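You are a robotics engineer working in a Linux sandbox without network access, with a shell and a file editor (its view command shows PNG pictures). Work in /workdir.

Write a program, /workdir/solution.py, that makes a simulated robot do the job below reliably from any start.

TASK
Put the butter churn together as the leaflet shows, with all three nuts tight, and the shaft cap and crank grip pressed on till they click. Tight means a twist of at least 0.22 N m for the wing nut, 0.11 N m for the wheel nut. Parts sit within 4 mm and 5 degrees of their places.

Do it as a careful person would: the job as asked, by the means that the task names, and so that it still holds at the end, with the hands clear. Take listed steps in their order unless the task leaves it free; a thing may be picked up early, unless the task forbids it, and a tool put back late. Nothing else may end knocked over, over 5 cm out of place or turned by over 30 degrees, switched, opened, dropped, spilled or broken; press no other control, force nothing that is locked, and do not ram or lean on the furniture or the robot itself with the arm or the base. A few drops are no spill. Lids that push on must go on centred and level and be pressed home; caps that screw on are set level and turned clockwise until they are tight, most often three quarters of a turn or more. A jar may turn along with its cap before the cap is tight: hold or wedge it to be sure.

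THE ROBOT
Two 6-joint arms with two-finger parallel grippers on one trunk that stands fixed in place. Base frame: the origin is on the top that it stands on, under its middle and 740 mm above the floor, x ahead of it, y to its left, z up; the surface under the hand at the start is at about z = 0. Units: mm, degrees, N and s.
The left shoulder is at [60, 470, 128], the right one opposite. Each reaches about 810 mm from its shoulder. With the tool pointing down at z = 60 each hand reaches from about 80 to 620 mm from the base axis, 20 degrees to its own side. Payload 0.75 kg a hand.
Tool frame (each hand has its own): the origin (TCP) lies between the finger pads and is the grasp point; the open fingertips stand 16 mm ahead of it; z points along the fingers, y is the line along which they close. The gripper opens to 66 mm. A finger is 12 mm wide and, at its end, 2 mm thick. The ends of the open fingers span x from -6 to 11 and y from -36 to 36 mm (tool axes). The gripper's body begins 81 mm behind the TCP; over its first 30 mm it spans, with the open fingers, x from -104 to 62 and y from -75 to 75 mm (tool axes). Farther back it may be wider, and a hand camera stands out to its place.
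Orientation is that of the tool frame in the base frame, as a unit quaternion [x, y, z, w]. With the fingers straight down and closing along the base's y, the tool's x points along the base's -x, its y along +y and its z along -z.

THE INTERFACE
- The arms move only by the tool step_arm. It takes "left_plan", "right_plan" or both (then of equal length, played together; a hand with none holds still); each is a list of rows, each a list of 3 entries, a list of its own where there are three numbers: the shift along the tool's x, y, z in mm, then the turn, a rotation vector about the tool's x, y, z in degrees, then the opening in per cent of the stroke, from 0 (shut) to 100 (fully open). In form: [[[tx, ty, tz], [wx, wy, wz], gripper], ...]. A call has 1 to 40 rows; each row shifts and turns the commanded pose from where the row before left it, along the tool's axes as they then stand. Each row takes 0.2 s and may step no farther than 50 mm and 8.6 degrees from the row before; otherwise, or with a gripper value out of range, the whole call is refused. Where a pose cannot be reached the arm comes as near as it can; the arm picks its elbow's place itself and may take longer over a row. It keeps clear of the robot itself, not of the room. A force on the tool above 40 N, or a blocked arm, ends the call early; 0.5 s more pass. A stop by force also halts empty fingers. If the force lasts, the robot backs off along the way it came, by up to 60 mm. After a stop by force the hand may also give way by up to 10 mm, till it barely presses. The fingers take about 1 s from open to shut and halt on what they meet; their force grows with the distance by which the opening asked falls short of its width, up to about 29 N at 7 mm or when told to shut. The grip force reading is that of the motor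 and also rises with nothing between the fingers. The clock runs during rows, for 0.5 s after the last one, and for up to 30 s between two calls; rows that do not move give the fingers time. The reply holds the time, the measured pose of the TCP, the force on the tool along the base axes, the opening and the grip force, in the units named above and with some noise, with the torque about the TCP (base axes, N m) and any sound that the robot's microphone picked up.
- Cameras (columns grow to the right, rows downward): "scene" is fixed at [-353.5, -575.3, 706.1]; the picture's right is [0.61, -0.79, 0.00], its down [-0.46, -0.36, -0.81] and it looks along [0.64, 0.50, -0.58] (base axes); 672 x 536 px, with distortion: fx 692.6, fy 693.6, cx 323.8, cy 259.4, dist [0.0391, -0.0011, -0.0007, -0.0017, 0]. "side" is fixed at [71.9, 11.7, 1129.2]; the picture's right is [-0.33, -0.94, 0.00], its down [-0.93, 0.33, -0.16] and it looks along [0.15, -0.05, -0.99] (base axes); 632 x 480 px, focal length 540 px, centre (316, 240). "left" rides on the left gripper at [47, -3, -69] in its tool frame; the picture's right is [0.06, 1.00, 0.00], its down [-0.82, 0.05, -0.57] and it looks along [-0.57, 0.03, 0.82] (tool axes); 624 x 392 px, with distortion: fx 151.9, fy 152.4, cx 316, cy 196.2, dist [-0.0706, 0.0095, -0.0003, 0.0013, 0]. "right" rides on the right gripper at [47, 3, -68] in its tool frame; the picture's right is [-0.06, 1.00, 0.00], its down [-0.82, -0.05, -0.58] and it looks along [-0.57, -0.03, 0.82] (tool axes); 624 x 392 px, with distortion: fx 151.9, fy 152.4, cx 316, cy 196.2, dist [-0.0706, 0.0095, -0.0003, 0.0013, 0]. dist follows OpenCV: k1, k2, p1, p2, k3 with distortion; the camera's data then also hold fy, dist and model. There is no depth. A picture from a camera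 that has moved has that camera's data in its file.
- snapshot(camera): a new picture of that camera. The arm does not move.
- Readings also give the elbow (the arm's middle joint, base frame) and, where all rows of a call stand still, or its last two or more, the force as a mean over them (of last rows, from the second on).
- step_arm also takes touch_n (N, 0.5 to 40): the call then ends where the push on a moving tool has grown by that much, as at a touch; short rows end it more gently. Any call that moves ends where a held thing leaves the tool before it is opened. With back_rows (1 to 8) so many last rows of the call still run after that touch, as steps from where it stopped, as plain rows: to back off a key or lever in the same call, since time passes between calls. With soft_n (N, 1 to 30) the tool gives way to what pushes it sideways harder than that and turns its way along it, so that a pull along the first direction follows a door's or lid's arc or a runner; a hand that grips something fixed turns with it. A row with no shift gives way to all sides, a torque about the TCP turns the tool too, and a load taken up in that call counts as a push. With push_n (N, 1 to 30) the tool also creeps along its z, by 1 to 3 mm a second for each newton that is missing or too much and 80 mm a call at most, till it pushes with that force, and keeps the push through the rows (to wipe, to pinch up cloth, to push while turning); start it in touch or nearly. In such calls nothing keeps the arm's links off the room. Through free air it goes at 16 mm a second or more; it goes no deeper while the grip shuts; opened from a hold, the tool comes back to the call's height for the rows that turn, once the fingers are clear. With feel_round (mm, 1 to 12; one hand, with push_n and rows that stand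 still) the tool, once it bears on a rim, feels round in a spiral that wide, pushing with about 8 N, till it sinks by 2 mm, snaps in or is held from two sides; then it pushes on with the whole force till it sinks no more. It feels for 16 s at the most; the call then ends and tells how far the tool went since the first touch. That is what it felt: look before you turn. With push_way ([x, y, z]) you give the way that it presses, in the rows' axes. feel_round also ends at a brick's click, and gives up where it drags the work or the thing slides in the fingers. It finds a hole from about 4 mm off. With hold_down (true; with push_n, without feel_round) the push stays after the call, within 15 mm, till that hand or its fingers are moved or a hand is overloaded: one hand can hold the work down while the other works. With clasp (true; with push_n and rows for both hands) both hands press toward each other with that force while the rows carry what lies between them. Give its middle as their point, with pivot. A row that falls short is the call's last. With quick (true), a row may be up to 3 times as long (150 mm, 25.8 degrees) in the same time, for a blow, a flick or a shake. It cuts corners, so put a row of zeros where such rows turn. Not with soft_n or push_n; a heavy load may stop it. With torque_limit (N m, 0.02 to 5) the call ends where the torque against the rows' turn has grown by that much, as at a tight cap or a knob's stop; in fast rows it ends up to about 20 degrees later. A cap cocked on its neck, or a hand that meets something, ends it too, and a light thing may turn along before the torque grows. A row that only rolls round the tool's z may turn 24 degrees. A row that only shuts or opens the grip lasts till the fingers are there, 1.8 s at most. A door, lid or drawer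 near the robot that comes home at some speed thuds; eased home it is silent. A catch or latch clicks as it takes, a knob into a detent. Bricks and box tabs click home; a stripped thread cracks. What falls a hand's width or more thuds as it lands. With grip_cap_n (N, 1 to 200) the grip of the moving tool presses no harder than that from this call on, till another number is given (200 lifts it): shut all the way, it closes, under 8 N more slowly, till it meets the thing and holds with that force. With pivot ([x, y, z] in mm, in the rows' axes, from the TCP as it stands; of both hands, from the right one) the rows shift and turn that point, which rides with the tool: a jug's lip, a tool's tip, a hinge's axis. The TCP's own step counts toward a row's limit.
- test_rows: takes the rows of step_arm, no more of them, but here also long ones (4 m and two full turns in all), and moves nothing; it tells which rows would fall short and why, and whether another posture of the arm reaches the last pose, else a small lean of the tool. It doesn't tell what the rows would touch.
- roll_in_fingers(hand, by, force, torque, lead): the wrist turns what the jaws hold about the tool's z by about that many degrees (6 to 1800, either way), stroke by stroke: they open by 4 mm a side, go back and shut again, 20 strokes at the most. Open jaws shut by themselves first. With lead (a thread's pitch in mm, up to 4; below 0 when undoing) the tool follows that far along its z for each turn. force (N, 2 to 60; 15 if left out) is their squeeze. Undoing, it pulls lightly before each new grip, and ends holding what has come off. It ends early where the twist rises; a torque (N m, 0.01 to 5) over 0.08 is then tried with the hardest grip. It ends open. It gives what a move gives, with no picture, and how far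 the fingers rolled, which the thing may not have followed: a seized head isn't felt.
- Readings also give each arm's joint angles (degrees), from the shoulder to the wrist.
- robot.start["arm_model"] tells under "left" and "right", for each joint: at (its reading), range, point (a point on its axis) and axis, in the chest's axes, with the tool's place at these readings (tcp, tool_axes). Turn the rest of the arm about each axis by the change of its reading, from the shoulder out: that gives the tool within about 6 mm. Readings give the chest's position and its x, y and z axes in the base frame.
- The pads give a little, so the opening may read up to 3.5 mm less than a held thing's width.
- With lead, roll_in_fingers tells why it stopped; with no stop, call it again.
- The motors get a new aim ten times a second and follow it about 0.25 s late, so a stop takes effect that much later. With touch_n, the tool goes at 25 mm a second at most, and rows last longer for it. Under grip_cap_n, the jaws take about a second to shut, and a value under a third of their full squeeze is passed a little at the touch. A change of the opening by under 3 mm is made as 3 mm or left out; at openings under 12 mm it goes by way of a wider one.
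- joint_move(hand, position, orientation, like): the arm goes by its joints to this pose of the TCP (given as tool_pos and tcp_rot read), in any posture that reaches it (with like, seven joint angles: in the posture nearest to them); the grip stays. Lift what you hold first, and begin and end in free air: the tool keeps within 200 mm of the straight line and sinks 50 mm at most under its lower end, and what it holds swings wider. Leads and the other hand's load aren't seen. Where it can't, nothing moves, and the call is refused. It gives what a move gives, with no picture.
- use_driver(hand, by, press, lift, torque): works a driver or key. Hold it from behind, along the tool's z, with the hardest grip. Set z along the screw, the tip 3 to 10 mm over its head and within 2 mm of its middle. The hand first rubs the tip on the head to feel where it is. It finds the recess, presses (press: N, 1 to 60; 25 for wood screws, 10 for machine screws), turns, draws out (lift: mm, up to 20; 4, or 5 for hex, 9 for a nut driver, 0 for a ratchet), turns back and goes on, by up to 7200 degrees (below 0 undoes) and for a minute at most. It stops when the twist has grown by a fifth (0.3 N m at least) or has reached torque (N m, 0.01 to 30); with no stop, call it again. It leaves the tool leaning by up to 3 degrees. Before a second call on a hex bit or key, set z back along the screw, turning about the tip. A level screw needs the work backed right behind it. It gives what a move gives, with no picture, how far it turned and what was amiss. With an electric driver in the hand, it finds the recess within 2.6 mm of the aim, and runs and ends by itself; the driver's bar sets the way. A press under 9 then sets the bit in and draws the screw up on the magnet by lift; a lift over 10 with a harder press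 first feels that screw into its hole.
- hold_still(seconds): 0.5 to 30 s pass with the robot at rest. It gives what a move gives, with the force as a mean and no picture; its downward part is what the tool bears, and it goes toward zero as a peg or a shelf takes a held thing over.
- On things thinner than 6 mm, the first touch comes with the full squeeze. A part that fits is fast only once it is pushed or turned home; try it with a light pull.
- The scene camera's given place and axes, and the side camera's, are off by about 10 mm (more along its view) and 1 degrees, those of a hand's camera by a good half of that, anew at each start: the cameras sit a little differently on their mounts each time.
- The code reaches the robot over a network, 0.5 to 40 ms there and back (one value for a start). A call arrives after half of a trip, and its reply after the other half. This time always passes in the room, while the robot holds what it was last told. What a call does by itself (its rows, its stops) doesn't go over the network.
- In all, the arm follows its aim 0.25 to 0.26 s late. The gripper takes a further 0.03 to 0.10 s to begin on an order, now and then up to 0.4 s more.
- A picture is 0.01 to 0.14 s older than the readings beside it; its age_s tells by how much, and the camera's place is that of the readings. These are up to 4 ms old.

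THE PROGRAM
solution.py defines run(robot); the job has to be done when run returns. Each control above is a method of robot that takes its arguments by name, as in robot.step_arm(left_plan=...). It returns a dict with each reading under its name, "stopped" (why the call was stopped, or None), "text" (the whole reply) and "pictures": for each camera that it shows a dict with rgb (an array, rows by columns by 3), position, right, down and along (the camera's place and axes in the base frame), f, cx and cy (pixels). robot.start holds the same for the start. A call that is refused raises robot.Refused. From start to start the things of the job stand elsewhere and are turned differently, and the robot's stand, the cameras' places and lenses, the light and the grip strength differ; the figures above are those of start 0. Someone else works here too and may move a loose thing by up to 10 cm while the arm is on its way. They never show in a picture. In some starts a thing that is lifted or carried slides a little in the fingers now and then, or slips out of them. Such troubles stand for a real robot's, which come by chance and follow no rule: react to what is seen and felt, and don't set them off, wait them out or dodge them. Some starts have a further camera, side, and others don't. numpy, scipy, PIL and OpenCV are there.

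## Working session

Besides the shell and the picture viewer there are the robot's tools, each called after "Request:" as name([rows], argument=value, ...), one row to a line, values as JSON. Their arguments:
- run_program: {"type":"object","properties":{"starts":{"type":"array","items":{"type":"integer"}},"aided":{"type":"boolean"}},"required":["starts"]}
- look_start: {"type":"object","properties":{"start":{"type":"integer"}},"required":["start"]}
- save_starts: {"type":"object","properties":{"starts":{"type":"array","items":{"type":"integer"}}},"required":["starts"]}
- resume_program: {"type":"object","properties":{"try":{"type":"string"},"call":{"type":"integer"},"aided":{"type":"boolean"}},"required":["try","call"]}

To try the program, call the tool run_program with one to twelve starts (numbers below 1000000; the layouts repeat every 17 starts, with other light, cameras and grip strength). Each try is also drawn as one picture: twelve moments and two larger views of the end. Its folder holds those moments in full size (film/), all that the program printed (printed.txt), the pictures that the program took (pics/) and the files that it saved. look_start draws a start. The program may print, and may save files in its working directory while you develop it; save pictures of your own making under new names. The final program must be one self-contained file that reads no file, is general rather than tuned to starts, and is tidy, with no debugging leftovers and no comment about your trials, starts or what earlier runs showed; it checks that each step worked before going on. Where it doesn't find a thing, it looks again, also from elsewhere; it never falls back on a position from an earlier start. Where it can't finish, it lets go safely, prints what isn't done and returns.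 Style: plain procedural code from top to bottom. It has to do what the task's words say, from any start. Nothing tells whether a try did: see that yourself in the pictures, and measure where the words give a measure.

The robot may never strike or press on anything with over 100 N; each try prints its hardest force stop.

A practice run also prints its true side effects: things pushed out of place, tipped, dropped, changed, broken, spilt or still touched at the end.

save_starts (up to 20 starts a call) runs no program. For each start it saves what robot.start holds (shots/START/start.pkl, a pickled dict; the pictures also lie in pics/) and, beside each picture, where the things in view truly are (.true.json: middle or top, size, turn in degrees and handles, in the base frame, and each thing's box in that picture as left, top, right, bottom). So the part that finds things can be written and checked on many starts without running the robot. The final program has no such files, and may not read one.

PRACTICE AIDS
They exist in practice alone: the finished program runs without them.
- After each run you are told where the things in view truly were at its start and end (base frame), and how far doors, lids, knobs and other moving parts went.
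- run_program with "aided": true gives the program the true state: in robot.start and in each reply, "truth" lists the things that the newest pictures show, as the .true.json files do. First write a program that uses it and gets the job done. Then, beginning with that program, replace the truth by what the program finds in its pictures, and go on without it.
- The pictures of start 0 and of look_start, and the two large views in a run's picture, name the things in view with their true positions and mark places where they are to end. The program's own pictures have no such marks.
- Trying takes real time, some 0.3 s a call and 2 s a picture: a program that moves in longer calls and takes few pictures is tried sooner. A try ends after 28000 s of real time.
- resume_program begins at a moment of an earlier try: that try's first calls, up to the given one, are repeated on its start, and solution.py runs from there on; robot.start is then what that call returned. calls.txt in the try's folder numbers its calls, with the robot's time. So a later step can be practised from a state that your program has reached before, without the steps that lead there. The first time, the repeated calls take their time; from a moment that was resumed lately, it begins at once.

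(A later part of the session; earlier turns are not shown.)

Request:
run_program(starts=[34,35,36,37,38,39,40,41,42,43], aided=true)

```text
start 34: the program ran to its end; ended at 244 s after 122 calls; force stops 0; side effects: none; picture: runs/040_start34/film.png
truly, at the start (base frame, mm): churn base middle [366.0, 4.0, 74.0], turned -93.0 degrees; churn jar middle [366.0, 247.0, 56.0], turned -88.0 degrees; churn shaft middle [450.0, 180.0, 83.0], turned -90.0 degrees; churn paddle middle [484.0, 286.0, 15.0], turned -94.0 degrees; churn paddle middle [241.0, 400.0, 15.0], turned 36.0 degrees; seal ring middle [211.0, 155.0, 7.0], turned 3.0 degrees; churn lid middle [405.0, -249.0, 28.0], turned -103.0 degrees; small pinion middle [362.0, -447.0, 8.0], turned 126.0 degrees; spacer bush middle [532.0, -290.0, 6.0], turned 29.0 degrees; crank wheel middle [112.0, -107.0, 14.0], turned -29.0 degrees; cork stopper middle [478.0, 54.0, 13.0], turned -3.0 degrees; wing nut middle [475.0, 111.0, 8.0], turned 164.0 degrees; wing nut middle [178.0, -346.0, 8.0], turned 129.0 degrees; shaft cap middle [256.0, -29.0, 8.0], turned -74.0 degrees; wheel nut middle [349.0, -382.0, 11.0], turned 96.0 degrees; crank grip middle [409.0, 146.0, 10.0], turned -95.0 degrees
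truly, at the end (base frame, mm): churn base middle [366.0, 4.0, 74.0], turned -93.0 degrees; churn jar middle [366.0, 247.0, 56.0], turned -88.0 degrees; churn shaft middle [450.0, 180.0, 83.0], turned -90.0 degrees; churn paddle middle [484.0, 286.0, 15.0], turned -94.0 degrees; churn paddle middle [241.0, 400.0, 15.0], turned 36.0 degrees; seal ring middle [211.0, 155.0, 7.0], turned 3.0 degrees; churn lid middle [405.0, -249.0, 28.0], turned -103.0 degrees; small pinion middle [362.0, -447.0, 8.0], turned 126.0 degrees; spacer bush middle [532.0, -290.0, 6.0], turned 29.0 degrees; crank wheel middle [112.0, -107.0, 14.0], turned -29.0 degrees; cork stopper middle [478.0, 54.0, 13.0], turned -3.0 degrees; wing nut middle [475.0, 111.0, 8.0], turned 164.0 degrees; wing nut middle [178.0, -346.0, 8.0], turned 129.0 degrees; shaft cap middle [256.0, -29.0, 8.0], turned -74.0 degrees; wheel nut middle [349.0, -382.0, 11.0], turned 96.0 degrees; crank grip middle [409.0, 146.0, 10.0], turned -95.0 degrees
FAILED 0 finding the parts Trouble('the jar cannot be made out')

start 35: the program ran to its end; ended at 3803 s after 1793 calls; force stops 1, the hardest at 40 N; side effects: none; picture: runs/040_start35/film.png
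truly, at the start (base frame, mm): churn base middle [322.0, 83.0, 74.0], turned -91.0 degrees; churn jar middle [165.0, 25.0, 56.0], turned 11.0 degrees; churn shaft middle [400.0, 230.0, 83.0], turned -90.0 degrees; churn paddle middle [415.0, 350.0, 15.0], turned -83.0 degrees; churn paddle middle [120.0, 182.0, 15.0], turned 112.0 degrees; seal ring middle [329.0, 479.0, 7.0], turned -18.0 degrees; churn lid middle [215.0, -184.0, 28.0], turned -121.0 degrees; small pinion middle [454.0, 59.0, 8.0], turned 6.0 degrees; spacer bush middle [322.0, -406.0, 6.0], turned -164.0 degrees; crank wheel middle [392.0, -261.0, 14.0], turned -150.0 degrees; cork stopper middle [319.0, 228.0, 13.0], turned 67.0 degrees; wing nut middle [408.0, -129.0, 8.0], turned 61.0 degrees; wing nut middle [503.0, -363.0, 8.0], turned -71.0 degrees; shaft cap middle [437.0, 121.0, 8.0], turned 0.0 degrees; wheel nut middle [490.0, -255.0, 11.0], turned 15.0 degrees; crank grip middle [419.0, -55.0, 10.0], turned 168.0 degrees
truly, at the end (base frame, mm): churn base middle [315.0, 97.0, 74.0], turned -86.0 degrees; churn jar middle [322.0, 95.0, 71.0], turned 40.0 degrees; churn shaft middle [329.0, 92.0, 100.0], turned -131.0 degrees; churn paddle middle [324.0, 94.0, 67.0], turned -44.0 degrees; churn paddle middle [328.0, 92.0, 96.0], turned 136.0 degrees; seal ring middle [327.0, 93.0, 122.0], turned -65.0 degrees; churn lid middle [340.0, 90.0, 155.0], turned -85.0 degrees; small pinion middle [339.0, 293.0, 8.0], turned 139.0 degrees; spacer bush middle [322.0, -406.0, 6.0], turned -164.0 degrees; crank wheel middle [392.0, -261.0, 14.0], turned -150.0 degrees; cork stopper middle [319.0, 228.0, 13.0], turned 67.0 degrees; wing nut middle [408.0, -129.0, 8.0], turned 61.0 degrees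; wing nut middle [503.0, -363.0, 8.0], turned -71.0 degrees; shaft cap middle [178.0, 257.0, 8.0], turned 0.0 degrees; wheel nut middle [490.0, -255.0, 11.0], turned 15.0 degrees; crank grip middle [256.0, 329.0, 9.0], turned -73.0 degrees
Trying again: the jar has slipped out of the fingers
Trying again: the lid is not on the churn
Trying again: the lid is not to be found
Trying again: the lid is not to be found
Trying again: the lid is not to be found
Trying again: the lid is not to be found
Trying again: the lid is not to be found
Trying again: the lid is not to be found
Trying again: the lid is not to be found
Trying again: the lid is not to be found
FAILED 7 the lid Trouble('the lid is not to be found')

start 36: the program ran to its end; ended at 789 s after 364 calls; force stops 0; side effects: none; picture: runs/040_start36/film.png
truly, at the start (base frame, mm): churn base middle [225.0, -70.0, 74.0], turned -167.0 degrees; churn jar middle [-70.0, -180.0, 56.0], turned -62.0 degrees; churn shaft middle [120.0, 92.0, 83.0], turned -45.0 degrees; churn paddle middle [91.0, 231.0, 15.0], turned 51.0 degrees; churn paddle middle [-38.0, 279.0, 15.0], turned -92.0 degrees; seal ring middle [-180.0, 126.0, 7.0], turned 6.0 degrees; churn lid middle [438.0, -435.0, 28.0], turned 15.0 degrees; small pinion middle [36.0, -258.0, 8.0], turned 24.0 degrees; spacer bush middle [394.0, -252.0, 6.0], turned 136.0 degrees; crank wheel middle [631.0, -143.0, 14.0], turned -21.0 degrees; cork stopper middle [112.0, -263.0, 13.0], turned -159.0 degrees; wing nut middle [272.0, -287.0, 8.0], turned 47.0 degrees; wing nut middle [108.0, -193.0, 8.0], turned 141.0 degrees; shaft cap middle [285.0, -336.0, 8.0], turned 115.0 degrees; wheel nut middle [368.0, -131.0, 11.0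], turned -123.0 degrees; crank grip middle [320.0, -213.0, 10.0], turned -151.0 degrees
truly, at the end (base frame, mm): churn base middle [225.0, -70.0, 74.0], turned -167.0 degrees; churn jar middle [224.0, -69.0, 66.0], turned -108.0 degrees; churn shaft middle [224.0, -69.0, 96.0], turned -55.0 degrees; churn paddle middle [224.0, -68.0, 92.0], turned -55.0 degrees; churn paddle middle [224.0, -69.0, 62.0], turned 125.0 degrees; seal ring middle [13.0, 198.0, 7.0], turned 28.0 degrees; churn lid middle [438.0, -435.0, 28.0], turned 15.0 degrees; small pinion middle [36.0, -258.0, 8.0], turned 24.0 degrees; spacer bush middle [394.0, -252.0, 6.0], turned 136.0 degrees; crank wheel middle [631.0, -143.0, 14.0], turned -21.0 degrees; cork stopper middle [112.0, -263.0, 13.0], turned -159.0 degrees; wing nut middle [272.0, -287.0, 8.0], turned 47.0 degrees; wing nut middle [48.0, -187.0, 8.0], turned -59.0 degrees; shaft cap middle [285.0, -336.0, 8.0], turned 115.0 degrees; wheel nut middle [368.0, -131.0, 11.0], turned -123.0 degrees; crank grip middle [320.0, -213.0, 10.0], turned -151.0 degrees
Trying again: the seal cannot be brought to its place
Trying again: no clear way for the left arm
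Trying again: no clear way for the left arm
Trying again: no clear way for the left arm
Trying again: no clear way for the left arm
Trying again: no clear way for the left arm
Trying again: no clear way for the left arm
Trying again: no clear way for the left arm
Trying again: no clear way for the left arm
FAILED 6 the seal Trouble('no clear way for the left arm')

start 37: the program ran to its end; ended at 5683 s after 2658 calls; force stops 0; side effects: none; picture: runs/040_start37/film.png
truly, at the start (base frame, mm): churn base middle [345.0, 8.0, 74.0], turned 163.0 degrees; churn jar middle [234.0, 219.0, 56.0], turned 54.0 degrees; churn shaft middle [450.0, 180.0, 83.0], turned -90.0 degrees; churn paddle middle [385.0, 270.0, 15.0], turned -170.0 degrees; churn paddle middle [687.0, 360.0, 15.0], turned -118.0 degrees; seal ring middle [446.0, 506.0, 7.0], turned -11.0 degrees; churn lid middle [359.0, -189.0, 28.0], turned -87.0 degrees; small pinion middle [395.0, -498.0, 8.0], turned 93.0 degrees; spacer bush middle [610.0, -447.0, 6.0], turned 155.0 degrees; crank wheel middle [183.0, -215.0, 14.0], turned -62.0 degrees; cork stopper middle [314.0, -309.0, 13.0], turned 13.0 degrees; wing nut middle [292.0, -364.0, 8.0], turned 102.0 degrees; wing nut middle [638.0, -345.0, 8.0], turned 174.0 degrees; shaft cap middle [494.0, 277.0, 8.0], turned -179.0 degrees; wheel nut middle [448.0, -333.0, 11.0], turned 69.0 degrees; crank grip middle [145.0, -26.0, 10.0], turned -14.0 degrees
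truly, at the end (base frame, mm): churn base middle [274.0, 88.0, 74.0], turned 133.0 degrees; churn jar middle [225.0, 238.0, 56.0], turned 56.0 degrees; churn shaft middle [450.0, 180.0, 83.0], turned -90.0 degrees; churn paddle middle [385.0, 270.0, 15.0], turned -170.0 degrees; churn paddle middle [687.0, 360.0, 15.0], turned -118.0 degrees; seal ring middle [446.0, 506.0, 7.0], turned -11.0 degrees; churn lid middle [359.0, -189.0, 28.0], turned -87.0 degrees; small pinion middle [395.0, -498.0, 8.0], turned 93.0 degrees; spacer bush middle [610.0, -447.0, 6.0], turned 155.0 degrees; crank wheel middle [183.0, -215.0, 14.0], turned -62.0 degrees; cork stopper middle [314.0, -309.0, 13.0], turned 13.0 degrees; wing nut middle [292.0, -364.0, 8.0], turned 102.0 degrees; wing nut middle [638.0, -345.0, 8.0], turned 174.0 degrees; shaft cap middle [494.0, 277.0, 8.0], turned -179.0 degrees; wheel nut middle [448.0, -333.0, 11.0], turned 69.0 degrees; crank grip middle [55.0, 225.0, 9.0], turned -171.0 degrees
Trying again: the jar cannot be made out
Trying again: the jar cannot be made out
Trying again: the jar cannot be made out
Trying again: the jar cannot be made out
Trying again: the jar cannot be made out
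Trying again: the jar cannot be made out
Trying again: the jar cannot be made out
Trying again: the jar cannot be made out
Trying again: the jar cannot be made out
Trying again: the jar cannot be made out
FAILED 2 the jar Trouble('the jar cannot be made out')

start 38: the program ran to its end; ended at 444 s after 230 calls; force stops 0; side effects: none; picture: runs/040_start38/film.png
truly, at the start (base frame, mm): churn base middle [274.0, 61.0, 74.0], turned -74.0 degrees; churn jar middle [274.0, 255.0, 56.0], turned 67.0 degrees; churn shaft middle [400.0, 230.0, 83.0], turned -90.0 degrees; churn paddle middle [462.0, 351.0, 15.0], turned -98.0 degrees; churn paddle middle [526.0, 541.0, 15.0], turned -152.0 degrees; seal ring middle [289.0, 564.0, 7.0], turned -7.0 degrees; churn lid middle [181.0, -174.0, 28.0], turned -86.0 degrees; small pinion middle [378.0, -280.0, 8.0], turned 135.0 degrees; spacer bush middle [380.0, -159.0, 6.0], turned 61.0 degrees; crank wheel middle [271.0, -357.0, 14.0], turned 99.0 degrees; cork stopper middle [71.0, 157.0, 13.0], turned -52.0 degrees; wing nut middle [127.0, 53.0, 8.0], turned 42.0 degrees; wing nut middle [450.0, -125.0, 8.0], turned 84.0 degrees; shaft cap middle [317.0, 473.0, 8.0], turned 149.0 degrees; wheel nut middle [425.0, 42.0, 11.0], turned -177.0 degrees; crank grip middle [470.0, 237.0, 10.0], turned 132.0 degrees
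truly, at the end (base frame, mm): churn base middle [257.0, 73.0, 74.0], turned -77.0 degrees; churn jar middle [257.0, 72.0, 66.0], turned 54.0 degrees; churn shaft middle [400.0, 230.0, 83.0], turned -153.0 degrees; churn paddle middle [462.0, 351.0, 15.0], turned -98.0 degrees; churn paddle middle [526.0, 541.0, 15.0], turned -152.0 degrees; seal ring middle [289.0, 564.0, 7.0], turned -7.0 degrees; churn lid middle [181.0, -174.0, 28.0], turned -86.0 degrees; small pinion middle [378.0, -280.0, 8.0], turned 135.0 degrees; spacer bush middle [380.0, -159.0, 6.0], turned 61.0 degrees; crank wheel middle [271.0, -357.0, 14.0], turned 99.0 degrees; cork stopper middle [71.0, 157.0, 13.0], turned -52.0 degrees; wing nut middle [135.0, 242.0, 10.0], turned 103.0 degrees; wing nut middle [450.0, -125.0, 8.0], turned 84.0 degrees; shaft cap middle [317.0, 473.0, 8.0], turned 149.0 degrees; wheel nut middle [425.0, 42.0, 11.0], turned -177.0 degrees; crank grip middle [471.0, 238.0, 10.0], turned 66.0 degrees
Trying again: no clear way for the left arm
Trying again: the shaft has slipped out of the fingers
FAILED 3 the shaft KeyError('shaft')

start 39: the program ran to its end; ended at 3278 s after 1559 calls; force stops 0; side effects: none; picture: runs/040_start39/film.png
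truly, at the start (base frame, mm): churn base middle [290.0, 0.0, 74.0], turned -81.0 degrees; churn jar middle [99.0, 176.0, 56.0], turned -91.0 degrees; churn shaft middle [350.0, 180.0, 83.0], turned -90.0 degrees; churn paddle middle [301.0, 447.0, 15.0], turned 84.0 degrees; churn paddle middle [543.0, 333.0, 15.0], turned -63.0 degrees; seal ring middle [329.0, 291.0, 7.0], turned 174.0 degrees; churn lid middle [35.0, -187.0, 28.0], turned -101.0 degrees; small pinion middle [312.0, -444.0, 8.0], turned 159.0 degrees; spacer bush middle [377.0, -438.0, 6.0], turned -175.0 degrees; crank wheel middle [308.0, -291.0, 14.0], turned 164.0 degrees; cork stopper middle [418.0, -37.0, 13.0], turned -137.0 degrees; wing nut middle [369.0, -204.0, 8.0], turned -95.0 degrees; wing nut middle [175.0, -162.0, 8.0], turned -156.0 degrees; shaft cap middle [115.0, -50.0, 8.0], turned 108.0 degrees; wheel nut middle [416.0, -173.0, 11.0], turned -54.0 degrees; crank grip middle [175.0, -74.0, 10.0], turned -76.0 degrees
truly, at the end (base frame, mm): churn base middle [259.0, 79.0, 74.0], turned -71.0 degrees; churn jar middle [260.0, 78.0, 66.0], turned -66.0 degrees; churn shaft middle [256.0, 78.0, 96.0], turned -103.0 degrees; churn paddle middle [301.0, 447.0, 15.0], turned 84.0 degrees; churn paddle middle [268.0, 65.0, 132.0], turned -78.0 degrees; seal ring middle [329.0, 291.0, 7.0], turned 174.0 degrees; churn lid middle [35.0, -187.0, 28.0], turned -101.0 degrees; small pinion middle [312.0, -444.0, 8.0], turned 159.0 degrees; crank wheel middle [308.0, -291.0, 14.0], turned 164.0 degrees; cork stopper middle [418.0, -37.0, 13.0], turned -137.0 degrees; wing nut middle [369.0, -204.0, 8.0], turned -95.0 degrees; wing nut middle [175.0, -162.0, 8.0], turned -156.0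 degrees; shaft cap middle [115.0, -50.0, 8.0], turned 108.0 degrees; wheel nut middle [416.0, -173.0, 11.0], turned -54.0 degrees; crank grip middle [175.0, -74.0, 10.0], turned -76.0 degrees; poaching cup middle [290.0, 835.0, 24.0], turned -10.0 degrees
Trying again: the paddle is not on the churn
Trying again: the paddle is not to be found
Trying again: the paddle is not to be found
Trying again: the paddle is not to be found
Trying again: the paddle is not to be found
Trying again: the paddle is not to be found
Trying again: the paddle is not to be found
Trying again: the paddle is not to be found
Trying again: the paddle is not to be found
FAILED 4 the paddle Trouble('the paddle is not to be found')

start 40: the program ran to its end; ended at 1370 s after 685 calls; force stops 0; side effects: none; picture: runs/040_start40/film.png
truly, at the start (base frame, mm): churn base middle [280.0, 46.0, 74.0], turned -102.0 degrees; churn jar middle [217.0, 312.0, 56.0], turned -160.0 degrees; churn shaft middle [400.0, 230.0, 83.0], turned -90.0 degrees; churn paddle middle [524.0, 362.0, 15.0], turned 2.0 degrees; churn paddle middle [378.0, 546.0, 15.0], turned -142.0 degrees; seal ring middle [231.0, 497.0, 7.0], turned -160.0 degrees; churn lid middle [304.0, -165.0, 28.0], turned -90.0 degrees; small pinion middle [157.0, -138.0, 8.0], turned -92.0 degrees; spacer bush middle [421.0, -328.0, 6.0], turned -63.0 degrees; crank wheel middle [94.0, -300.0, 14.0], turned 32.0 degrees; cork stopper middle [143.0, 186.0, 13.0], turned 117.0 degrees; wing nut middle [97.0, 69.0, 8.0], turned -164.0 degrees; wing nut middle [340.0, -335.0, 8.0], turned 39.0 degrees; shaft cap middle [444.0, 123.0, 8.0], turned 149.0 degrees; wheel nut middle [547.0, -219.0, 11.0],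 turned 82.0 degrees; crank grip middle [425.0, -1.0, 10.0], turned -159.0 degrees
truly, at the end (base frame, mm): churn base middle [273.0, 65.0, 74.0], turned -95.0 degrees; churn jar middle [275.0, 65.0, 66.0], turned 171.0 degrees; churn shaft middle [279.0, 65.0, 96.0], turned -122.0 degrees; churn paddle middle [277.0, 65.0, 62.0], turned -31.0 degrees; churn paddle middle [279.0, 65.0, 92.0], turned 59.0 degrees; seal ring middle [274.0, 65.0, 118.0], turned -146.0 degrees; churn lid middle [286.0, 63.0, 152.0], turned -103.0 degrees; small pinion middle [157.0, -138.0, 8.0], turned -92.0 degrees; spacer bush middle [421.0, -328.0, 6.0], turned -63.0 degrees; crank wheel middle [94.0, -300.0, 14.0], turned 32.0 degrees; cork stopper middle [143.0, 186.0, 13.0], turned 117.0 degrees; wing nut middle [81.0, 58.0, 8.0], turned -145.0 degrees; wing nut middle [267.0, -6.0, 150.0], turned -46.0 degrees; shaft cap middle [444.0, 123.0, 8.0], turned 149.0 degrees; wheel nut middle [547.0, -219.0, 11.0], turned 82.0 degrees; crank grip middle [70.0, 161.0, 10.0], turned -34.0 degrees
Trying again: the lid does not sit in its place
Trying again: the lid does not sit in its place
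Trying again: the lid has to be put on anew
Trying again: the lid has slid in the fingers
Trying again: the lid does not sit in its place
Trying again: the fingers have not got hold of the wing nut
Trying again: the wing nut cannot be taken
Trying again: the wing nut cannot be taken
Trying again: the wing nut cannot be taken
Trying again: the wing nut cannot be taken
Trying again: the wing nut cannot be taken
Trying again: the wing nut cannot be taken
Trying again: the wing nut cannot be taken
Trying again: the wing nut cannot be taken
FAILED 9 the wing nut Trouble('the wing nut cannot be taken')

start 41: the program ran to its end; ended at 756 s after 393 calls; force stops 0; side effects: none; picture: runs/040_start41/film.png
truly, at the start (base frame, mm): churn base middle [425.0, 88.0, 74.0], turned 84.0 degrees; churn jar middle [230.0, 272.0, 56.0], turned 76.0 degrees; churn shaft middle [450.0, 230.0, 83.0], turned -90.0 degrees; churn paddle middle [541.0, 269.0, 15.0], turned -12.0 degrees; churn paddle middle [484.0, 417.0, 15.0], turned 143.0 degrees; seal ring middle [312.0, 461.0, 7.0], turned -87.0 degrees; churn lid middle [353.0, -148.0, 28.0], turned -86.0 degrees; small pinion middle [241.0, -258.0, 8.0], turned -143.0 degrees; spacer bush middle [395.0, -311.0, 6.0], turned 108.0 degrees; crank wheel middle [288.0, -360.0, 14.0], turned -169.0 degrees; cork stopper middle [285.0, 22.0, 13.0], turned -16.0 degrees; wing nut middle [502.0, -81.0, 8.0], turned -168.0 degrees; wing nut middle [463.0, -203.0, 8.0], turned 175.0 degrees; shaft cap middle [306.0, 100.0, 8.0], turned -34.0 degrees; wheel nut middle [542.0, -311.0, 11.0], turned 43.0 degrees; crank grip middle [152.0, -26.0, 10.0], turned -67.0 degrees
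truly, at the end (base frame, mm): churn base middle [333.0, 125.0, 74.0], turned 110.0 degrees; churn jar middle [334.0, 124.0, 66.0], turned 62.0 degrees; churn shaft middle [328.0, 126.0, 78.0], turned -129.0 degrees; churn paddle middle [541.0, 269.0, 15.0], turned -12.0 degrees; churn paddle middle [484.0, 417.0, 15.0], turned 143.0 degrees; seal ring middle [312.0, 461.0, 7.0], turned -87.0 degrees; churn lid middle [55.0, 192.0, 28.0], turned -159.0 degrees; small pinion middle [241.0, -258.0, 8.0], turned -143.0 degrees; spacer bush middle [395.0, -311.0, 6.0], turned 108.0 degrees; crank wheel middle [288.0, -360.0, 14.0], turned -169.0 degrees; cork stopper middle [140.0, 83.0, 13.0], turned -36.0 degrees; wing nut middle [502.0, -81.0, 8.0], turned -168.0 degrees; wing nut middle [463.0, -203.0, 8.0], turned 175.0 degrees; shaft cap middle [337.0, 339.0, 8.0], turned 6.0 degrees; wheel nut middle [542.0, -311.0, 11.0], turned 43.0 degrees; crank grip middle [152.0, -26.0, 10.0], turned -67.0 degrees
Trying again: the lid is not where it was
Trying again: the cork has slid in the fingers
Trying again: the cap has slid in the fingers
Trying again: the cap has slid in the fingers
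Trying again: the cap has slid in the fingers
Trying again: the shaft is not on the churn
FAILED 3 the shaft KeyError('shaft')

start 42: the program ran to its end; ended at 910 s after 540 calls; force stops 0; side effects: ch jar is still touched; picture: runs/040_start42/film.png
truly, at the start (base frame, mm): churn base middle [320.0, -47.0, 74.0], turned -89.0 degrees; churn jar middle [303.0, 142.0, 56.0], turned -174.0 degrees; churn shaft middle [400.0, 130.0, 83.0], turned -90.0 degrees; churn paddle middle [289.0, 365.0, 15.0], turned 125.0 degrees; churn paddle middle [440.0, 322.0, 15.0], turned 149.0 degrees; seal ring middle [120.0, 146.0, 7.0], turned -3.0 degrees; churn lid middle [100.0, -265.0, 28.0], turned -176.0 degrees; small pinion middle [414.0, -403.0, 8.0], turned -137.0 degrees; spacer bush middle [458.0, -268.0, 6.0], turned -93.0 degrees; crank wheel middle [300.0, -217.0, 14.0], turned -113.0 degrees; cork stopper middle [393.0, -201.0, 13.0], turned -33.0 degrees; wing nut middle [91.0, -32.0, 8.0], turned -45.0 degrees; wing nut middle [443.0, 57.0, 8.0], turned -83.0 degrees; shaft cap middle [152.0, -35.0, 8.0], turned 137.0 degrees; wheel nut middle [407.0, -519.0, 11.0], turned 162.0 degrees; crank grip middle [191.0, -116.0, 10.0], turned 2.0 degrees
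truly, at the end (base frame, mm): churn base middle [273.0, 74.0, 74.0], turned -68.0 degrees; churn jar middle [279.0, -361.0, 82.0], turned 103.0 degrees; churn shaft middle [400.0, 130.0, 83.0], turned -90.0 degrees; churn paddle middle [289.0, 365.0, 15.0], turned 125.0 degrees; churn paddle middle [440.0, 322.0, 15.0], turned 149.0 degrees; seal ring middle [79.0, 218.0, 7.0], turned -5.0 degrees; churn lid middle [100.0, -265.0, 28.0], turned -176.0 degrees; small pinion middle [414.0, -403.0, 8.0], turned -137.0 degrees; spacer bush middle [458.0, -268.0, 6.0], turned -93.0 degrees; crank wheel middle [300.0, -217.0, 14.0], turned -113.0 degrees; cork stopper middle [393.0, -201.0, 13.0], turned -33.0 degrees; wing nut middle [101.0, -71.0, 8.0], turned -25.0 degrees; wing nut middle [439.0, 219.0, 10.0], turned -40.0 degrees; shaft cap middle [152.0, -35.0, 8.0], turned 137.0 degrees; wheel nut middle [407.0, -519.0, 11.0], turned 162.0 degrees; crank grip middle [191.0, -118.0, 10.0], turned -63.0 degrees
Trying again: the wing nut has slipped out of the fingers
Trying again: no clear way for the right arm
Trying again: no clear way for the right arm
Trying again: no clear way for the right arm
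Trying again: no clear way for the right arm
Trying again: no clear way for the right arm
Trying again: no clear way for the right arm
Trying again: no clear way for the right arm
Trying again: no clear way for the right arm
Trying again: no clear way for the right arm
FAILED 2 the jar Trouble('no clear way for the right arm')

start 43: the program ran to its end; ended at 1348 s after 725 calls; force stops 8, the hardest at 57 N; side effects: none; picture: runs/040_start43/film.png
truly, at the start (base frame, mm): churn base middle [330.0, 13.0, 74.0], turned -93.0 degrees; churn jar middle [329.0, 239.0, 56.0], turned -6.0 degrees; churn shaft middle [450.0, 180.0, 83.0], turned -90.0 degrees; churn paddle middle [545.0, 288.0, 15.0], turned -66.0 degrees; churn paddle middle [499.0, 448.0, 15.0], turned 19.0 degrees; seal ring middle [338.0, 422.0, 7.0], turned 133.0 degrees; churn lid middle [302.0, -211.0, 28.0], turned -90.0 degrees; small pinion middle [418.0, -346.0, 8.0], turned 45.0 degrees; spacer bush middle [430.0, -228.0, 6.0], turned 157.0 degrees; crank wheel middle [609.0, -457.0, 14.0], turned 40.0 degrees; cork stopper middle [221.0, 174.0, 13.0], turned 16.0 degrees; wing nut middle [448.0, -28.0, 8.0], turned 122.0 degrees; wing nut middle [511.0, -425.0, 8.0], turned 8.0 degrees; shaft cap middle [200.0, 292.0, 8.0], turned -69.0 degrees; wheel nut middle [593.0, -309.0, 11.0], turned -77.0 degrees; crank grip middle [130.0, -68.0, 10.0], turned 177.0 degrees
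truly, at the end (base frame, mm): churn base middle [299.0, 94.0, 74.0], turned -72.0 degrees; churn jar middle [298.0, 92.0, 66.0], turned -33.0 degrees; churn shaft middle [298.0, 92.0, 96.0], turned -133.0 degrees; churn paddle middle [298.0, 92.0, 62.0], turned -130.0 degrees; churn paddle middle [298.0, 92.0, 92.0], turned -41.0 degrees; seal ring middle [297.0, 91.0, 118.0], turned 87.0 degrees; churn lid middle [302.0, 94.0, 152.0], turned -72.0 degrees; small pinion middle [418.0, -346.0, 8.0], turned 45.0 degrees; spacer bush middle [430.0, -228.0, 6.0], turned 157.0 degrees; crank wheel middle [609.0, -457.0, 14.0], turned 40.0 degrees; cork stopper middle [116.0, 204.0, 13.0], turned 1.0 degrees; wing nut middle [27.0, 94.0, 8.0], turned -87.0 degrees; wing nut middle [511.0, -425.0, 8.0], turned 8.0 degrees; shaft cap middle [200.0, 292.0, 8.0], turned -69.0 degrees; wheel nut middle [593.0, -309.0, 11.0], turned -77.0 degrees; crank grip middle [130.0, -68.0, 10.0], turned 177.0 degrees
Trying again: the cork has slid in the fingers
Trying again: the fingers have not got hold of the wing nut
Trying again: the fingers have not got hold of the wing nut
Trying again: the fingers have not got hold of the wing nut
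Trying again: the fingers have not got hold of the wing nut
Trying again: the fingers have not got hold of the wing nut
Trying again: the fingers have not got hold of the wing nut
Trying again: the fingers have not got hold of the wing nut
Trying again: the fingers have not got hold of the wing nut
Trying again: the wing nut has slipped out of the fingers
FAILED 8 the wing nut Trouble('the fingers have not got hold of the wing nut')
```

```bash
cd /workdir; sort -k2 -n /tmp/mon.txt | tail -1; sed -n '3p;10p;30p' /tmp/mon.txt; cat > dev/n.sh <<'E'
#!/bin/bash
# n.sh run from-regex count [exclude]
awk "/$2/,0" /workdir/runs/$1/notes.txt | grep -v "travelled\|guess\|pull \|stroke\|afresh\|plain, fine${4:+\\|$4}" | cut -c1-${W:-175} | head -$3
E
chmod +x dev/n.sh; grep -h "jar" runs/040_start34/notes.txt | cut -c1-150 | head -24; echo; grep -h "examine jar\|guess jar" runs/040_start37/notes.txt | cut -c1-150 | head -8; echo; dev/n.sh 040_start35 "===== 2" 22
```

```text
86|38 guess jar [369.95 242.93   0.  ] 0.34 0.30 2
90|40 examine jar 2 [370.79 243.18   0.  ] [0. 0. 1.] 0.0 0.30 <at(366,247) z0.0 y-88.0 t0>
102|46 guess jar [370.99 243.12   0.  ] 0.36 0.23 1
102|46 guess jar [413.13 305.69   0.  ] 0.07 -0.00 1
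102|46 guess jar [318.64 280.32   0.  ] 0.05 -0.00 2
106|48 examine jar 2 [370.83 242.77   0.  ] [0. 0. 1.] 0.0 0.28 <at(366,247) z0.0 y-88.0 t0>
118|54 guess jar [371.15 243.13   0.  ] 0.36 0.23 1
122|56 examine jar 2 [370.58 242.86   0.  ] [0. 0. 1.] 0.0 0.28 <at(366,247) z0.0 y-88.0 t0>
<run_path>.Trouble: the jar cannot be made out

86|38 guess jar [236.05 218.77   0.  ] 0.65 0.38 5
86|38 guess jar [189.01 279.02   0.  ] 0.31 -0.02 4
86|38 guess jar [235.01 161.85   0.  ] 0.09 0.02 6
99|44 examine jar 2 [236.25 218.82   0.  ] [0. 0. 1.] 0.0 0.28 <at(234,219) z0.0 y54.0 t0>
112|50 guess jar [236.13 219.04   0.  ] 0.55 0.37 3
112|50 guess jar [304.21 227.57   0.  ] 0.36 0.03 2
112|50 guess jar [253.48 372.75   0.  ] 0.28 0.05 2
117|52 examine jar 2 [236.43 218.73   0.  ] [0. 0. 1.] 0.0 0.28 <at(234,219) z0.0 y54.0 t0>

185|67 ===== 2 the jar clock 373 cpu 33
189|69 churn base 2 [0.6  0.47 0.  ] -0.04 0.72
193|71 examine jar 2 [167.92  28.2    0.  ] [0. 0. 1.] 0.0 0.40 <at(165,25) z0.0 y11.0 t0>
196|72 hover jar left 0 0.45
201|73 at grasp [-1.73 -0.79  0.38] 0.46 opening 4.1 3
203|74 hold jar [-2.3   2.22  1.29] [-1.32  0.26 -2.41] 0.5
204|74 STOPPED left stopped in row 5 (left hand): the held thing left the tool; the commanded pose is now the measured one [217.39  36.34 199.47] [ 1.2 -4.   1.7]
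204|74 SLIP jar 0.0 clock: 405.7
left_tool_pos: [213.8, 29.6, 199.2]
left_tcp_rot: [0.612, 0.791, 0.016, -0.003]
left_contact_force: [1.2, -4.0, 1.7]
left_moment: [0.07, -0.01, 0.03]
left_opening: 0.0
left_grip_force: 26.0
left_joint angles: [71.3, 22.9, 0.0, 63.8, -1.4, 94.7, -4.2]
left_elbow: [115.2, 307.0, 380.9]
right_tool_pos: [296.6, -481.3, 262.9]
right_tcp_rot: [-0.002, 0.999, -0.039, -0.023]
right_contact_force: [-0.2, 0.3, -0.4]
right_moment: [0.0, 0.01, -0.01]
right_opening: 65.9
right_grip_force: 0.1sort: cannot read: /tmp/mon.txt: No such file or directory
sed: can't read /tmp/mon.txt: No such file or directory
```

```bash
cd /workdir; sed -i "s/note('SLIP', part.name, arm.opening, world.reply\[\"text\"\])/note('SLIP', part.name, arm.opening, arm.p)/" src/c_motion.py; sed -i 's/grep -v "travelled/grep "^[0-9]*|" | grep -v "travelled/' dev/n.sh; dev/n.sh 040_start35 "SLIP jar" 75 "hover\|churn base\|examine\|at grasp\|cp s"
```

```text
204|74 SLIP jar 0.0 clock: 405.7
204|74 TROUBLE the jar has slipped out of the fingers
238|87 hold jar [-0.02 -0.35  0.53] [ 0.49 -0.5  -0.77] 0.54
242|88 hold jar [ 1.48 -1.86  1.  ] [ 1.09  0.4  -0.68] 0.42
242|88   slid? [ 0.74 -0.42  4.91] [0.19 0.4  0.06] 0.52 <rel(-1,-2) z14.0 y37.0 t1>
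247|88 gauge [-0.34 -0.44  0.  ] miss [-0.1  -0.28 -0.92] <rel(-1,-2) z14.0 y37.0 t1>
248|88 entered [ 0.21 -1.05 -2.64] [ 2.5 -3.1 -0.6]
252|89 hold jar [-0.1  -0.14  0.09] [-0.02 -0.25 -0.24] 0.52
258|89 gauge [-0.45 -0.47  0.  ] miss [ 0.63  0.32 -0.79] <rel(-1,-1) z24.0 y37.0 t0>
259|89 entered [ 0.07 -1.37 -4.48] [ 1.4  0.  -0.1]
260|89 down [ 0.16 -1.94 -0.52] [ 2.2 -3.2  8.7]
267|91 seated? jar home [-0.51 -1.39 -0.32] 0.56 high [-0.5  -1.42 -0.1 ] 0.56 tilt 0.1 <rel(2,-0) z10.0 y38.0 t0>
267|91 ===== 3 the shaft clock 528 cpu 41
283|96 hold shaft [-2.68  1.17 -0.  ] [ 0.02 -1.12  0.52] 0.61
286|97 hold shaft [-0.51 -0.17 -0.02] [ 0.1  -0.13 -0.  ] 0.57
290|97 gauge [-0.34  0.59  0.  ] miss [ 0.38 -0.02 -0.45] <rel(3,-1) z48.0 y-120.0 t1>
291|97 entered [ 0.68 -0.62 -5.79] [ 5.5 -7.4  0.8]
292|97 down [ 0.53 -0.37  1.49] [ 3.8 -4.9  2.5]
301|100 seated? shaft home [-0.42  0.69  0.35] 0.31 high [0.72 1.31 3.85] 0.31 tilt 0.5 <rel(0,1) z17.0 y-133.0 t0>
301|100 ===== 4 the paddle clock 593 cpu 46
316|105 hold paddle [-0.15  0.78  0.11] [ 0.17 -0.31 -0.34] 0.74
320|106 hold paddle [ 0.04  0.07 -0.02] [ 0.03  0.01 -0.02] 0.77
326|106 gauge [-0.61  0.26  0.  ] miss [0.21 0.53 2.44] <rel(-0,-1) z181.0 y-41.0 t1; at(120,182) z0.0 y112.0 t0>
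327|106 entered [-0.53 -0.54 -0.28] [ 5.4 -7.4 10. ]
331|107 hold paddle [ 0.31  0.01 -0.46] [-0.03  0.9  -0.01] 0.77
337|107 gauge [-0.43  0.8   0.  ] miss [ 1.07 -1.21  9.63] <rel(-1,-2) z181.0 y-41.0 t1; at(120,182) z0.0 y112.0 t0>
338|107 entered [ 0.24 -0.28 -6.94] [ 5.8 -6.3  9.4]
339|107 STOPPED left stopped in row 14 (left hand): the force on the tool passed its limit at 40 N (the readings are from after the stop); the commanded pose is now the measur
339|107 down [  9.97 -10.95  86.4 ] [-0.6  2.8  1.6]
349|110 shaft [ 0.03 -0.84 17.  ] [0. 0. 1.] -42.1 0.26 <rel(1,1) z17.0 y-132.0 t0>
349|110 seated? paddle home [0.67 0.23 0.31] 0.67 high [0.68 0.24 0.35] 0.67 tilt 0.2 <rel(1,1) z47.0 y-46.0 t0; at(120,182) z0.0 y112.0 t0>
349|110 ===== 5 the paddle clock 681 cpu 49
364|115 hold paddle [-0.33  1.01  0.02] [ 0.01 -0.24  0.57] 0.7
368|116 hold paddle [ 0.11 -0.11 -0.06] [ 0.36  0.02 -0.25] 0.76
374|116 gauge [-0.17 -0.34  0.  ] miss [ 0.62 -0.2   1.79] <rel(1,1) z47.0 y-46.0 t0; rel(1,-1) z180.0 y134.0 t0>
375|116 entered [  0.28  -0.59 -10.38] [ 6.5 -6.8  2.5]
376|116 down [ 0.19 -0.31 19.75] [ 2.3 -2.   1.8]
385|119 shaft [ 0.22 -1.26 17.  ] [0.   0.01 1.  ] -44.49 0.29 <rel(1,1) z17.0 y-132.0 t0>
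385|119 seated? paddle home [0.19 0.61 0.32] 0.61 high [0.16 0.61 0.35] 0.61 tilt 0.3 <rel(1,1) z47.0 y-46.0 t0; rel(1,1) z77.0 y134.0 t0>
385|119 ===== 6 the seal clock 745 cpu 51
400|124 hold seal [-1.62  0.56  0.12] [ 0.15 -0.08  1.37] 0.93
404|125 hold seal [-0.12 -0.03  0.23] [ 0.31 -0.04  0.08] 0.91
405|125 gauge [ 0.12 -0.31  0.  ] miss [ 0.03  0.44 -1.19] <rel(1,-2) z124.0 y-64.0 t1>
406|125 entered [ 0.2  -0.7   0.61] [ 2.7 -4.1  9.8]
410|126 hold seal [-0.09 -0.04  0.14] [ 0.2  -0.    0.12] 0.91
412|126 gauge [ 0.09 -0.08  0.  ] miss [ 0.26  0.22 -0.39] <rel(2,-1) z131.0 y-64.0 t0>
413|126 entered [ 0.35  0.17 -4.24] [ 1.3 -1.4  1.9]
414|126 down [0.38 0.24 0.22] [ 1.9 -1.9 10.6]
423|129 shaft [ 0.24 -1.85 17.  ] [-0. -0.  1.] -44.84 0.37 <rel(2,-0) z17.0 y-131.0 t0>
423|129 seated? seal home [-0.42 -0.34  0.28] 0.91 high [-0.43 -0.34  0.29] 0.91 tilt 0.1 <rel(2,-1) z111.0 y-64.0 t0>
423|129 ===== 7 the lid clock 810 cpu 55
441|134 hold lid [-0.04  1.   -0.6 ] [-0.3   0.43 -0.39] 0.81
445|135 hold lid [ 0.    0.04 -0.17] [-0.02 -0.18 -0.02] 0.79
448|135 gauge [-0.03 -0.09  0.  ] miss [ 0.34 -0.08  0.11] <rel(1,3) z180.0 y-85.0 t0>
449|135 entered [-0.47 -0.81 -4.76] [0.6 0.2 1. ]
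451|136 hold lid [-0.    0.01 -0.07] [ 0.06 -0.04  0.  ] 0.81
453|136 down [ 3.24 -6.35 23.41] [-1.9  3.3 19.2]
462|139 shaft [ 0.24 -2.09 17.  ] [ 0.   -0.01  1.  ] -45.09 -0.09 <rel(-1,13) z20.0 y-132.0 t9>
462|139 seated? lid home [ 0.17 -1.24 -0.07] 0.07 high [-0.12 -1.17  8.53] 0.11 tilt 3.1 <rel(-1,25) z121.0 y-86.0 t5>
462|139 TROUBLE the lid is not on the churn
468|142 shaft [ 0.03 -2.16 17.  ] [-0.   -0.01  1.  ] -45.17 -0.07 <rel(-1,13) z20.0 y-132.0 t9>
609|210 TROUBLE the lid is not to be found
616|213 shaft [ 0.49 -1.84 17.  ] [ 0. -0.  1.] -45.19 -0.02 <rel(5,14) z20.0 y-132.0 t9>
757|281 TROUBLE the lid is not to be found
764|284 shaft [ 0.55 -1.6  17.  ] [0.   0.01 1.  ] -45.45 -0.03 <rel(5,14) z20.0 y-132.0 t9>
905|352 TROUBLE the lid is not to be found
912|355 shaft [ 0.66 -1.66 17.  ] [ 0. -0.  1.] -45.49 -0.02 <rel(5,14) z20.0 y-132.0 t9>
1053|423 TROUBLE the lid is not to be found
1060|426 shaft [ 0.95 -1.3  17.  ] [ 0.01 -0.    1.  ] -45.8 -0.02 <rel(5,14) z20.0 y-132.0 t9>
1201|494 TROUBLE the lid is not to be found
1208|497 shaft [ 0.93 -1.48 17.  ] [ 0.01 -0.01  1.  ] -45.76 -0.02 <rel(5,14) z20.0 y-132.0 t9>
1349|565 TROUBLE the lid is not to be found
1356|568 shaft [ 0.82 -1.69 17.  ] [ 0.01 -0.01  1.  ] -46.07 -0.02 <rel(6,14) z20.0 y-131.0 t9>
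1497|636 TROUBLE the lid is not to be found
1504|639 shaft [ 0.89 -1.64 17.  ] [ 0.01 -0.01  1.  ] -46.15 -0.02 <rel(5,14) z20.0 y-131.0 t9>
```

```bash
cd /workdir; echo 36; dev/n.sh 040_start36 "===== 6" 12 "hover"; echo 38; dev/n.sh 040_start38 "===== 3" 16 "hover";  echo 39; dev/n.sh 040_start39 "===== 3" 24 "hover"
```

```text
36
334|123 ===== 6 the seal clock 722 cpu 46
340|125 examine seal 2 [-175.66  128.21    0.  ] [0. 0. 1.] 0.0 0.87 <at(-180,126) z0.0 y6.0 t0>
347|127 at grasp [-0.27 -1.11  0.17] 0.86 opening 9.5 11.6
349|128 hold seal [2.04 0.75 0.01] [ 0.07 -0.11  1.88] 0.86
353|129 hold seal [0.02 0.88 0.64] [-0.72 -0.03  0.05] 0.45
353|129   slid? [-1.48 -0.64 -4.35] [  5.26 -15.22   2.03] 0.84 <rel(5,2) z117.0 y95.0 t17>
354|129 TROUBLE the seal cannot be brought to its place
356|130 hold seal [-0.38  0.14  1.34] [-1.5  -0.15 -0.43] 0.83
356|130 put back seal [ 20. 200.   0.]
358|131 hold seal [-0.19 -0.15  0.31] [-0.33 -0.02 -0.09] 0.87
360|131 set down [-1.96 -0.69 -0.72] [1.4 0.5 6.6]
364|132 rests [ 17.28 198.89   0.  ] 0.88 <at(13,198) z0.0 y28.0 t0>
38
195|66 ===== 3 the shaft clock 386 cpu 34
199|68 examine shaft 2 [404.85 227.8    4.  ] [0. 0. 1.] 0.62 0.50 <at(400,230) z4.0 y-90.0 t0>
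207|70 at grasp [-0.86 -1.42  1.01] 0.51 opening 6.6 7
209|71 hold shaft [ 2.4  -0.34 -0.1 ] [0.69 1.32 0.39] 0.29
209|71   slid? [-49.29   0.75  -9.61] [ -0.15 -23.04  -0.06] 0.41 <at(399,231) z4.0 y-120.0 t1>
209|71 TROUBLE no clear way for the left arm
210|72 hold shaft [0.   0.47 0.01] [-0.07  0.01 -0.14] 0.46
210|72 put back shaft [420. 140.   0.]
211|72 STOPPED left stopped in row 9 (left hand): the held thing left the tool; the commanded pose is now the measured one [421.96 170.58 153.3 ] [ 3.  -3.5  1.3]
211|72 SLIP shaft 0.0 clock: 412.2
211|72 TROUBLE the shaft has slipped out of the fingers
218|75 churn base 3 [-0.14  0.54  0.  ] -0.31 0.50
230|81 Traceback (most recent call last):
39
159|57 ===== 3 the shaft clock 321 cpu 31
163|59 examine shaft 2 [355.06 180.73   4.  ] [-0.  0.  1.] 0.24 0.51 <at(350,180) z4.0 y-90.0 t0>
173|61 at grasp [-0.07 -0.47  1.74] 0.59 opening 6.6 7
175|62 hold shaft [-4.69  0.8  -0.08] [ 0.27 -2.13  0.45] 0.62
178|63 hold shaft [ 2.46 -0.02  0.09] [0.   0.96 0.03] 0.47
178|63   slid? [ 9.15 -0.97  1.22] [0.35 3.95 2.27] 0.49 <rel(0,0) z49.0 y-105.0 t1>
181|63 gauge [ 0.02 -0.11  0.  ] miss [0.31 0.31 0.06] <rel(0,0) z49.0 y-105.0 t1>
182|63 entered [-0.07  0.1  -4.94] [ 2.9 -3.6  1.3]
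183|63 down [ 0.36 -1.3   1.88] [1.1 0.9 2.8]
192|66 churn base 3 [-0.29  0.03  0.  ] 0.43 0.41
192|66 seated? shaft home [ 0.05 -0.2   0.29] 0.24 high [0.22 0.38 1.85] 0.24 tilt 0.4 <rel(24,-25) z30.0 y-101.0 t24>
192|66 [cp s4 call 192 clock 376 real 324]
192|66 ===== 4 the paddle clock 376 cpu 36
196|68 examine paddle 2 [547.75 334.28   0.  ] [0. 0. 1.] 27.5 0.70 <at(301,447) z0.0 y84.0 t0; at(543,333) z0.0 y-63.0 t0>
205|70 at grasp [-1.74 -2.46  0.29] 0.81 opening 4.8 6
207|71 hold paddle [0.31 1.3  0.25] [ 0.02 -0.48  0.11] 0.78
211|72 hold paddle [-0.83 -0.25  1.35] [ 0.04 -2.63 -0.44] 0.71
217|72 gauge [ 0.7  -0.55  0.  ] miss [-0.01  0.11  0.35] <at(301,447) z0.0 y84.0 t0; rel(-1,-4) z177.0 y165.0 t2>
218|72 entered [-0.03 -1.92 -5.41] [ 3.1 -8.3  8. ]
219|72 down [-5.69 -7.47 61.14] [-0.4 -3.3 19.3]
228|75 churn base 3 [-0.07 -0.33  0.  ] 0.01 0.43
228|75 shaft [-0.06  0.26 17.  ] [-0.    0.02  1.  ] -17.78 0.28 <rel(-3,-1) z17.0 y-105.0 t3>
228|75 seated? paddle home [-0.77 -0.64  0.11] 0.03 high [ 0.46 -1.14 42.86] 0.12 tilt 1.6 <at(301,447) z0.0 y84.0 t0; rel(19,-15) z98.0 y-135.0 t42>
228|75 TROUBLE the paddle is not on the churn
```

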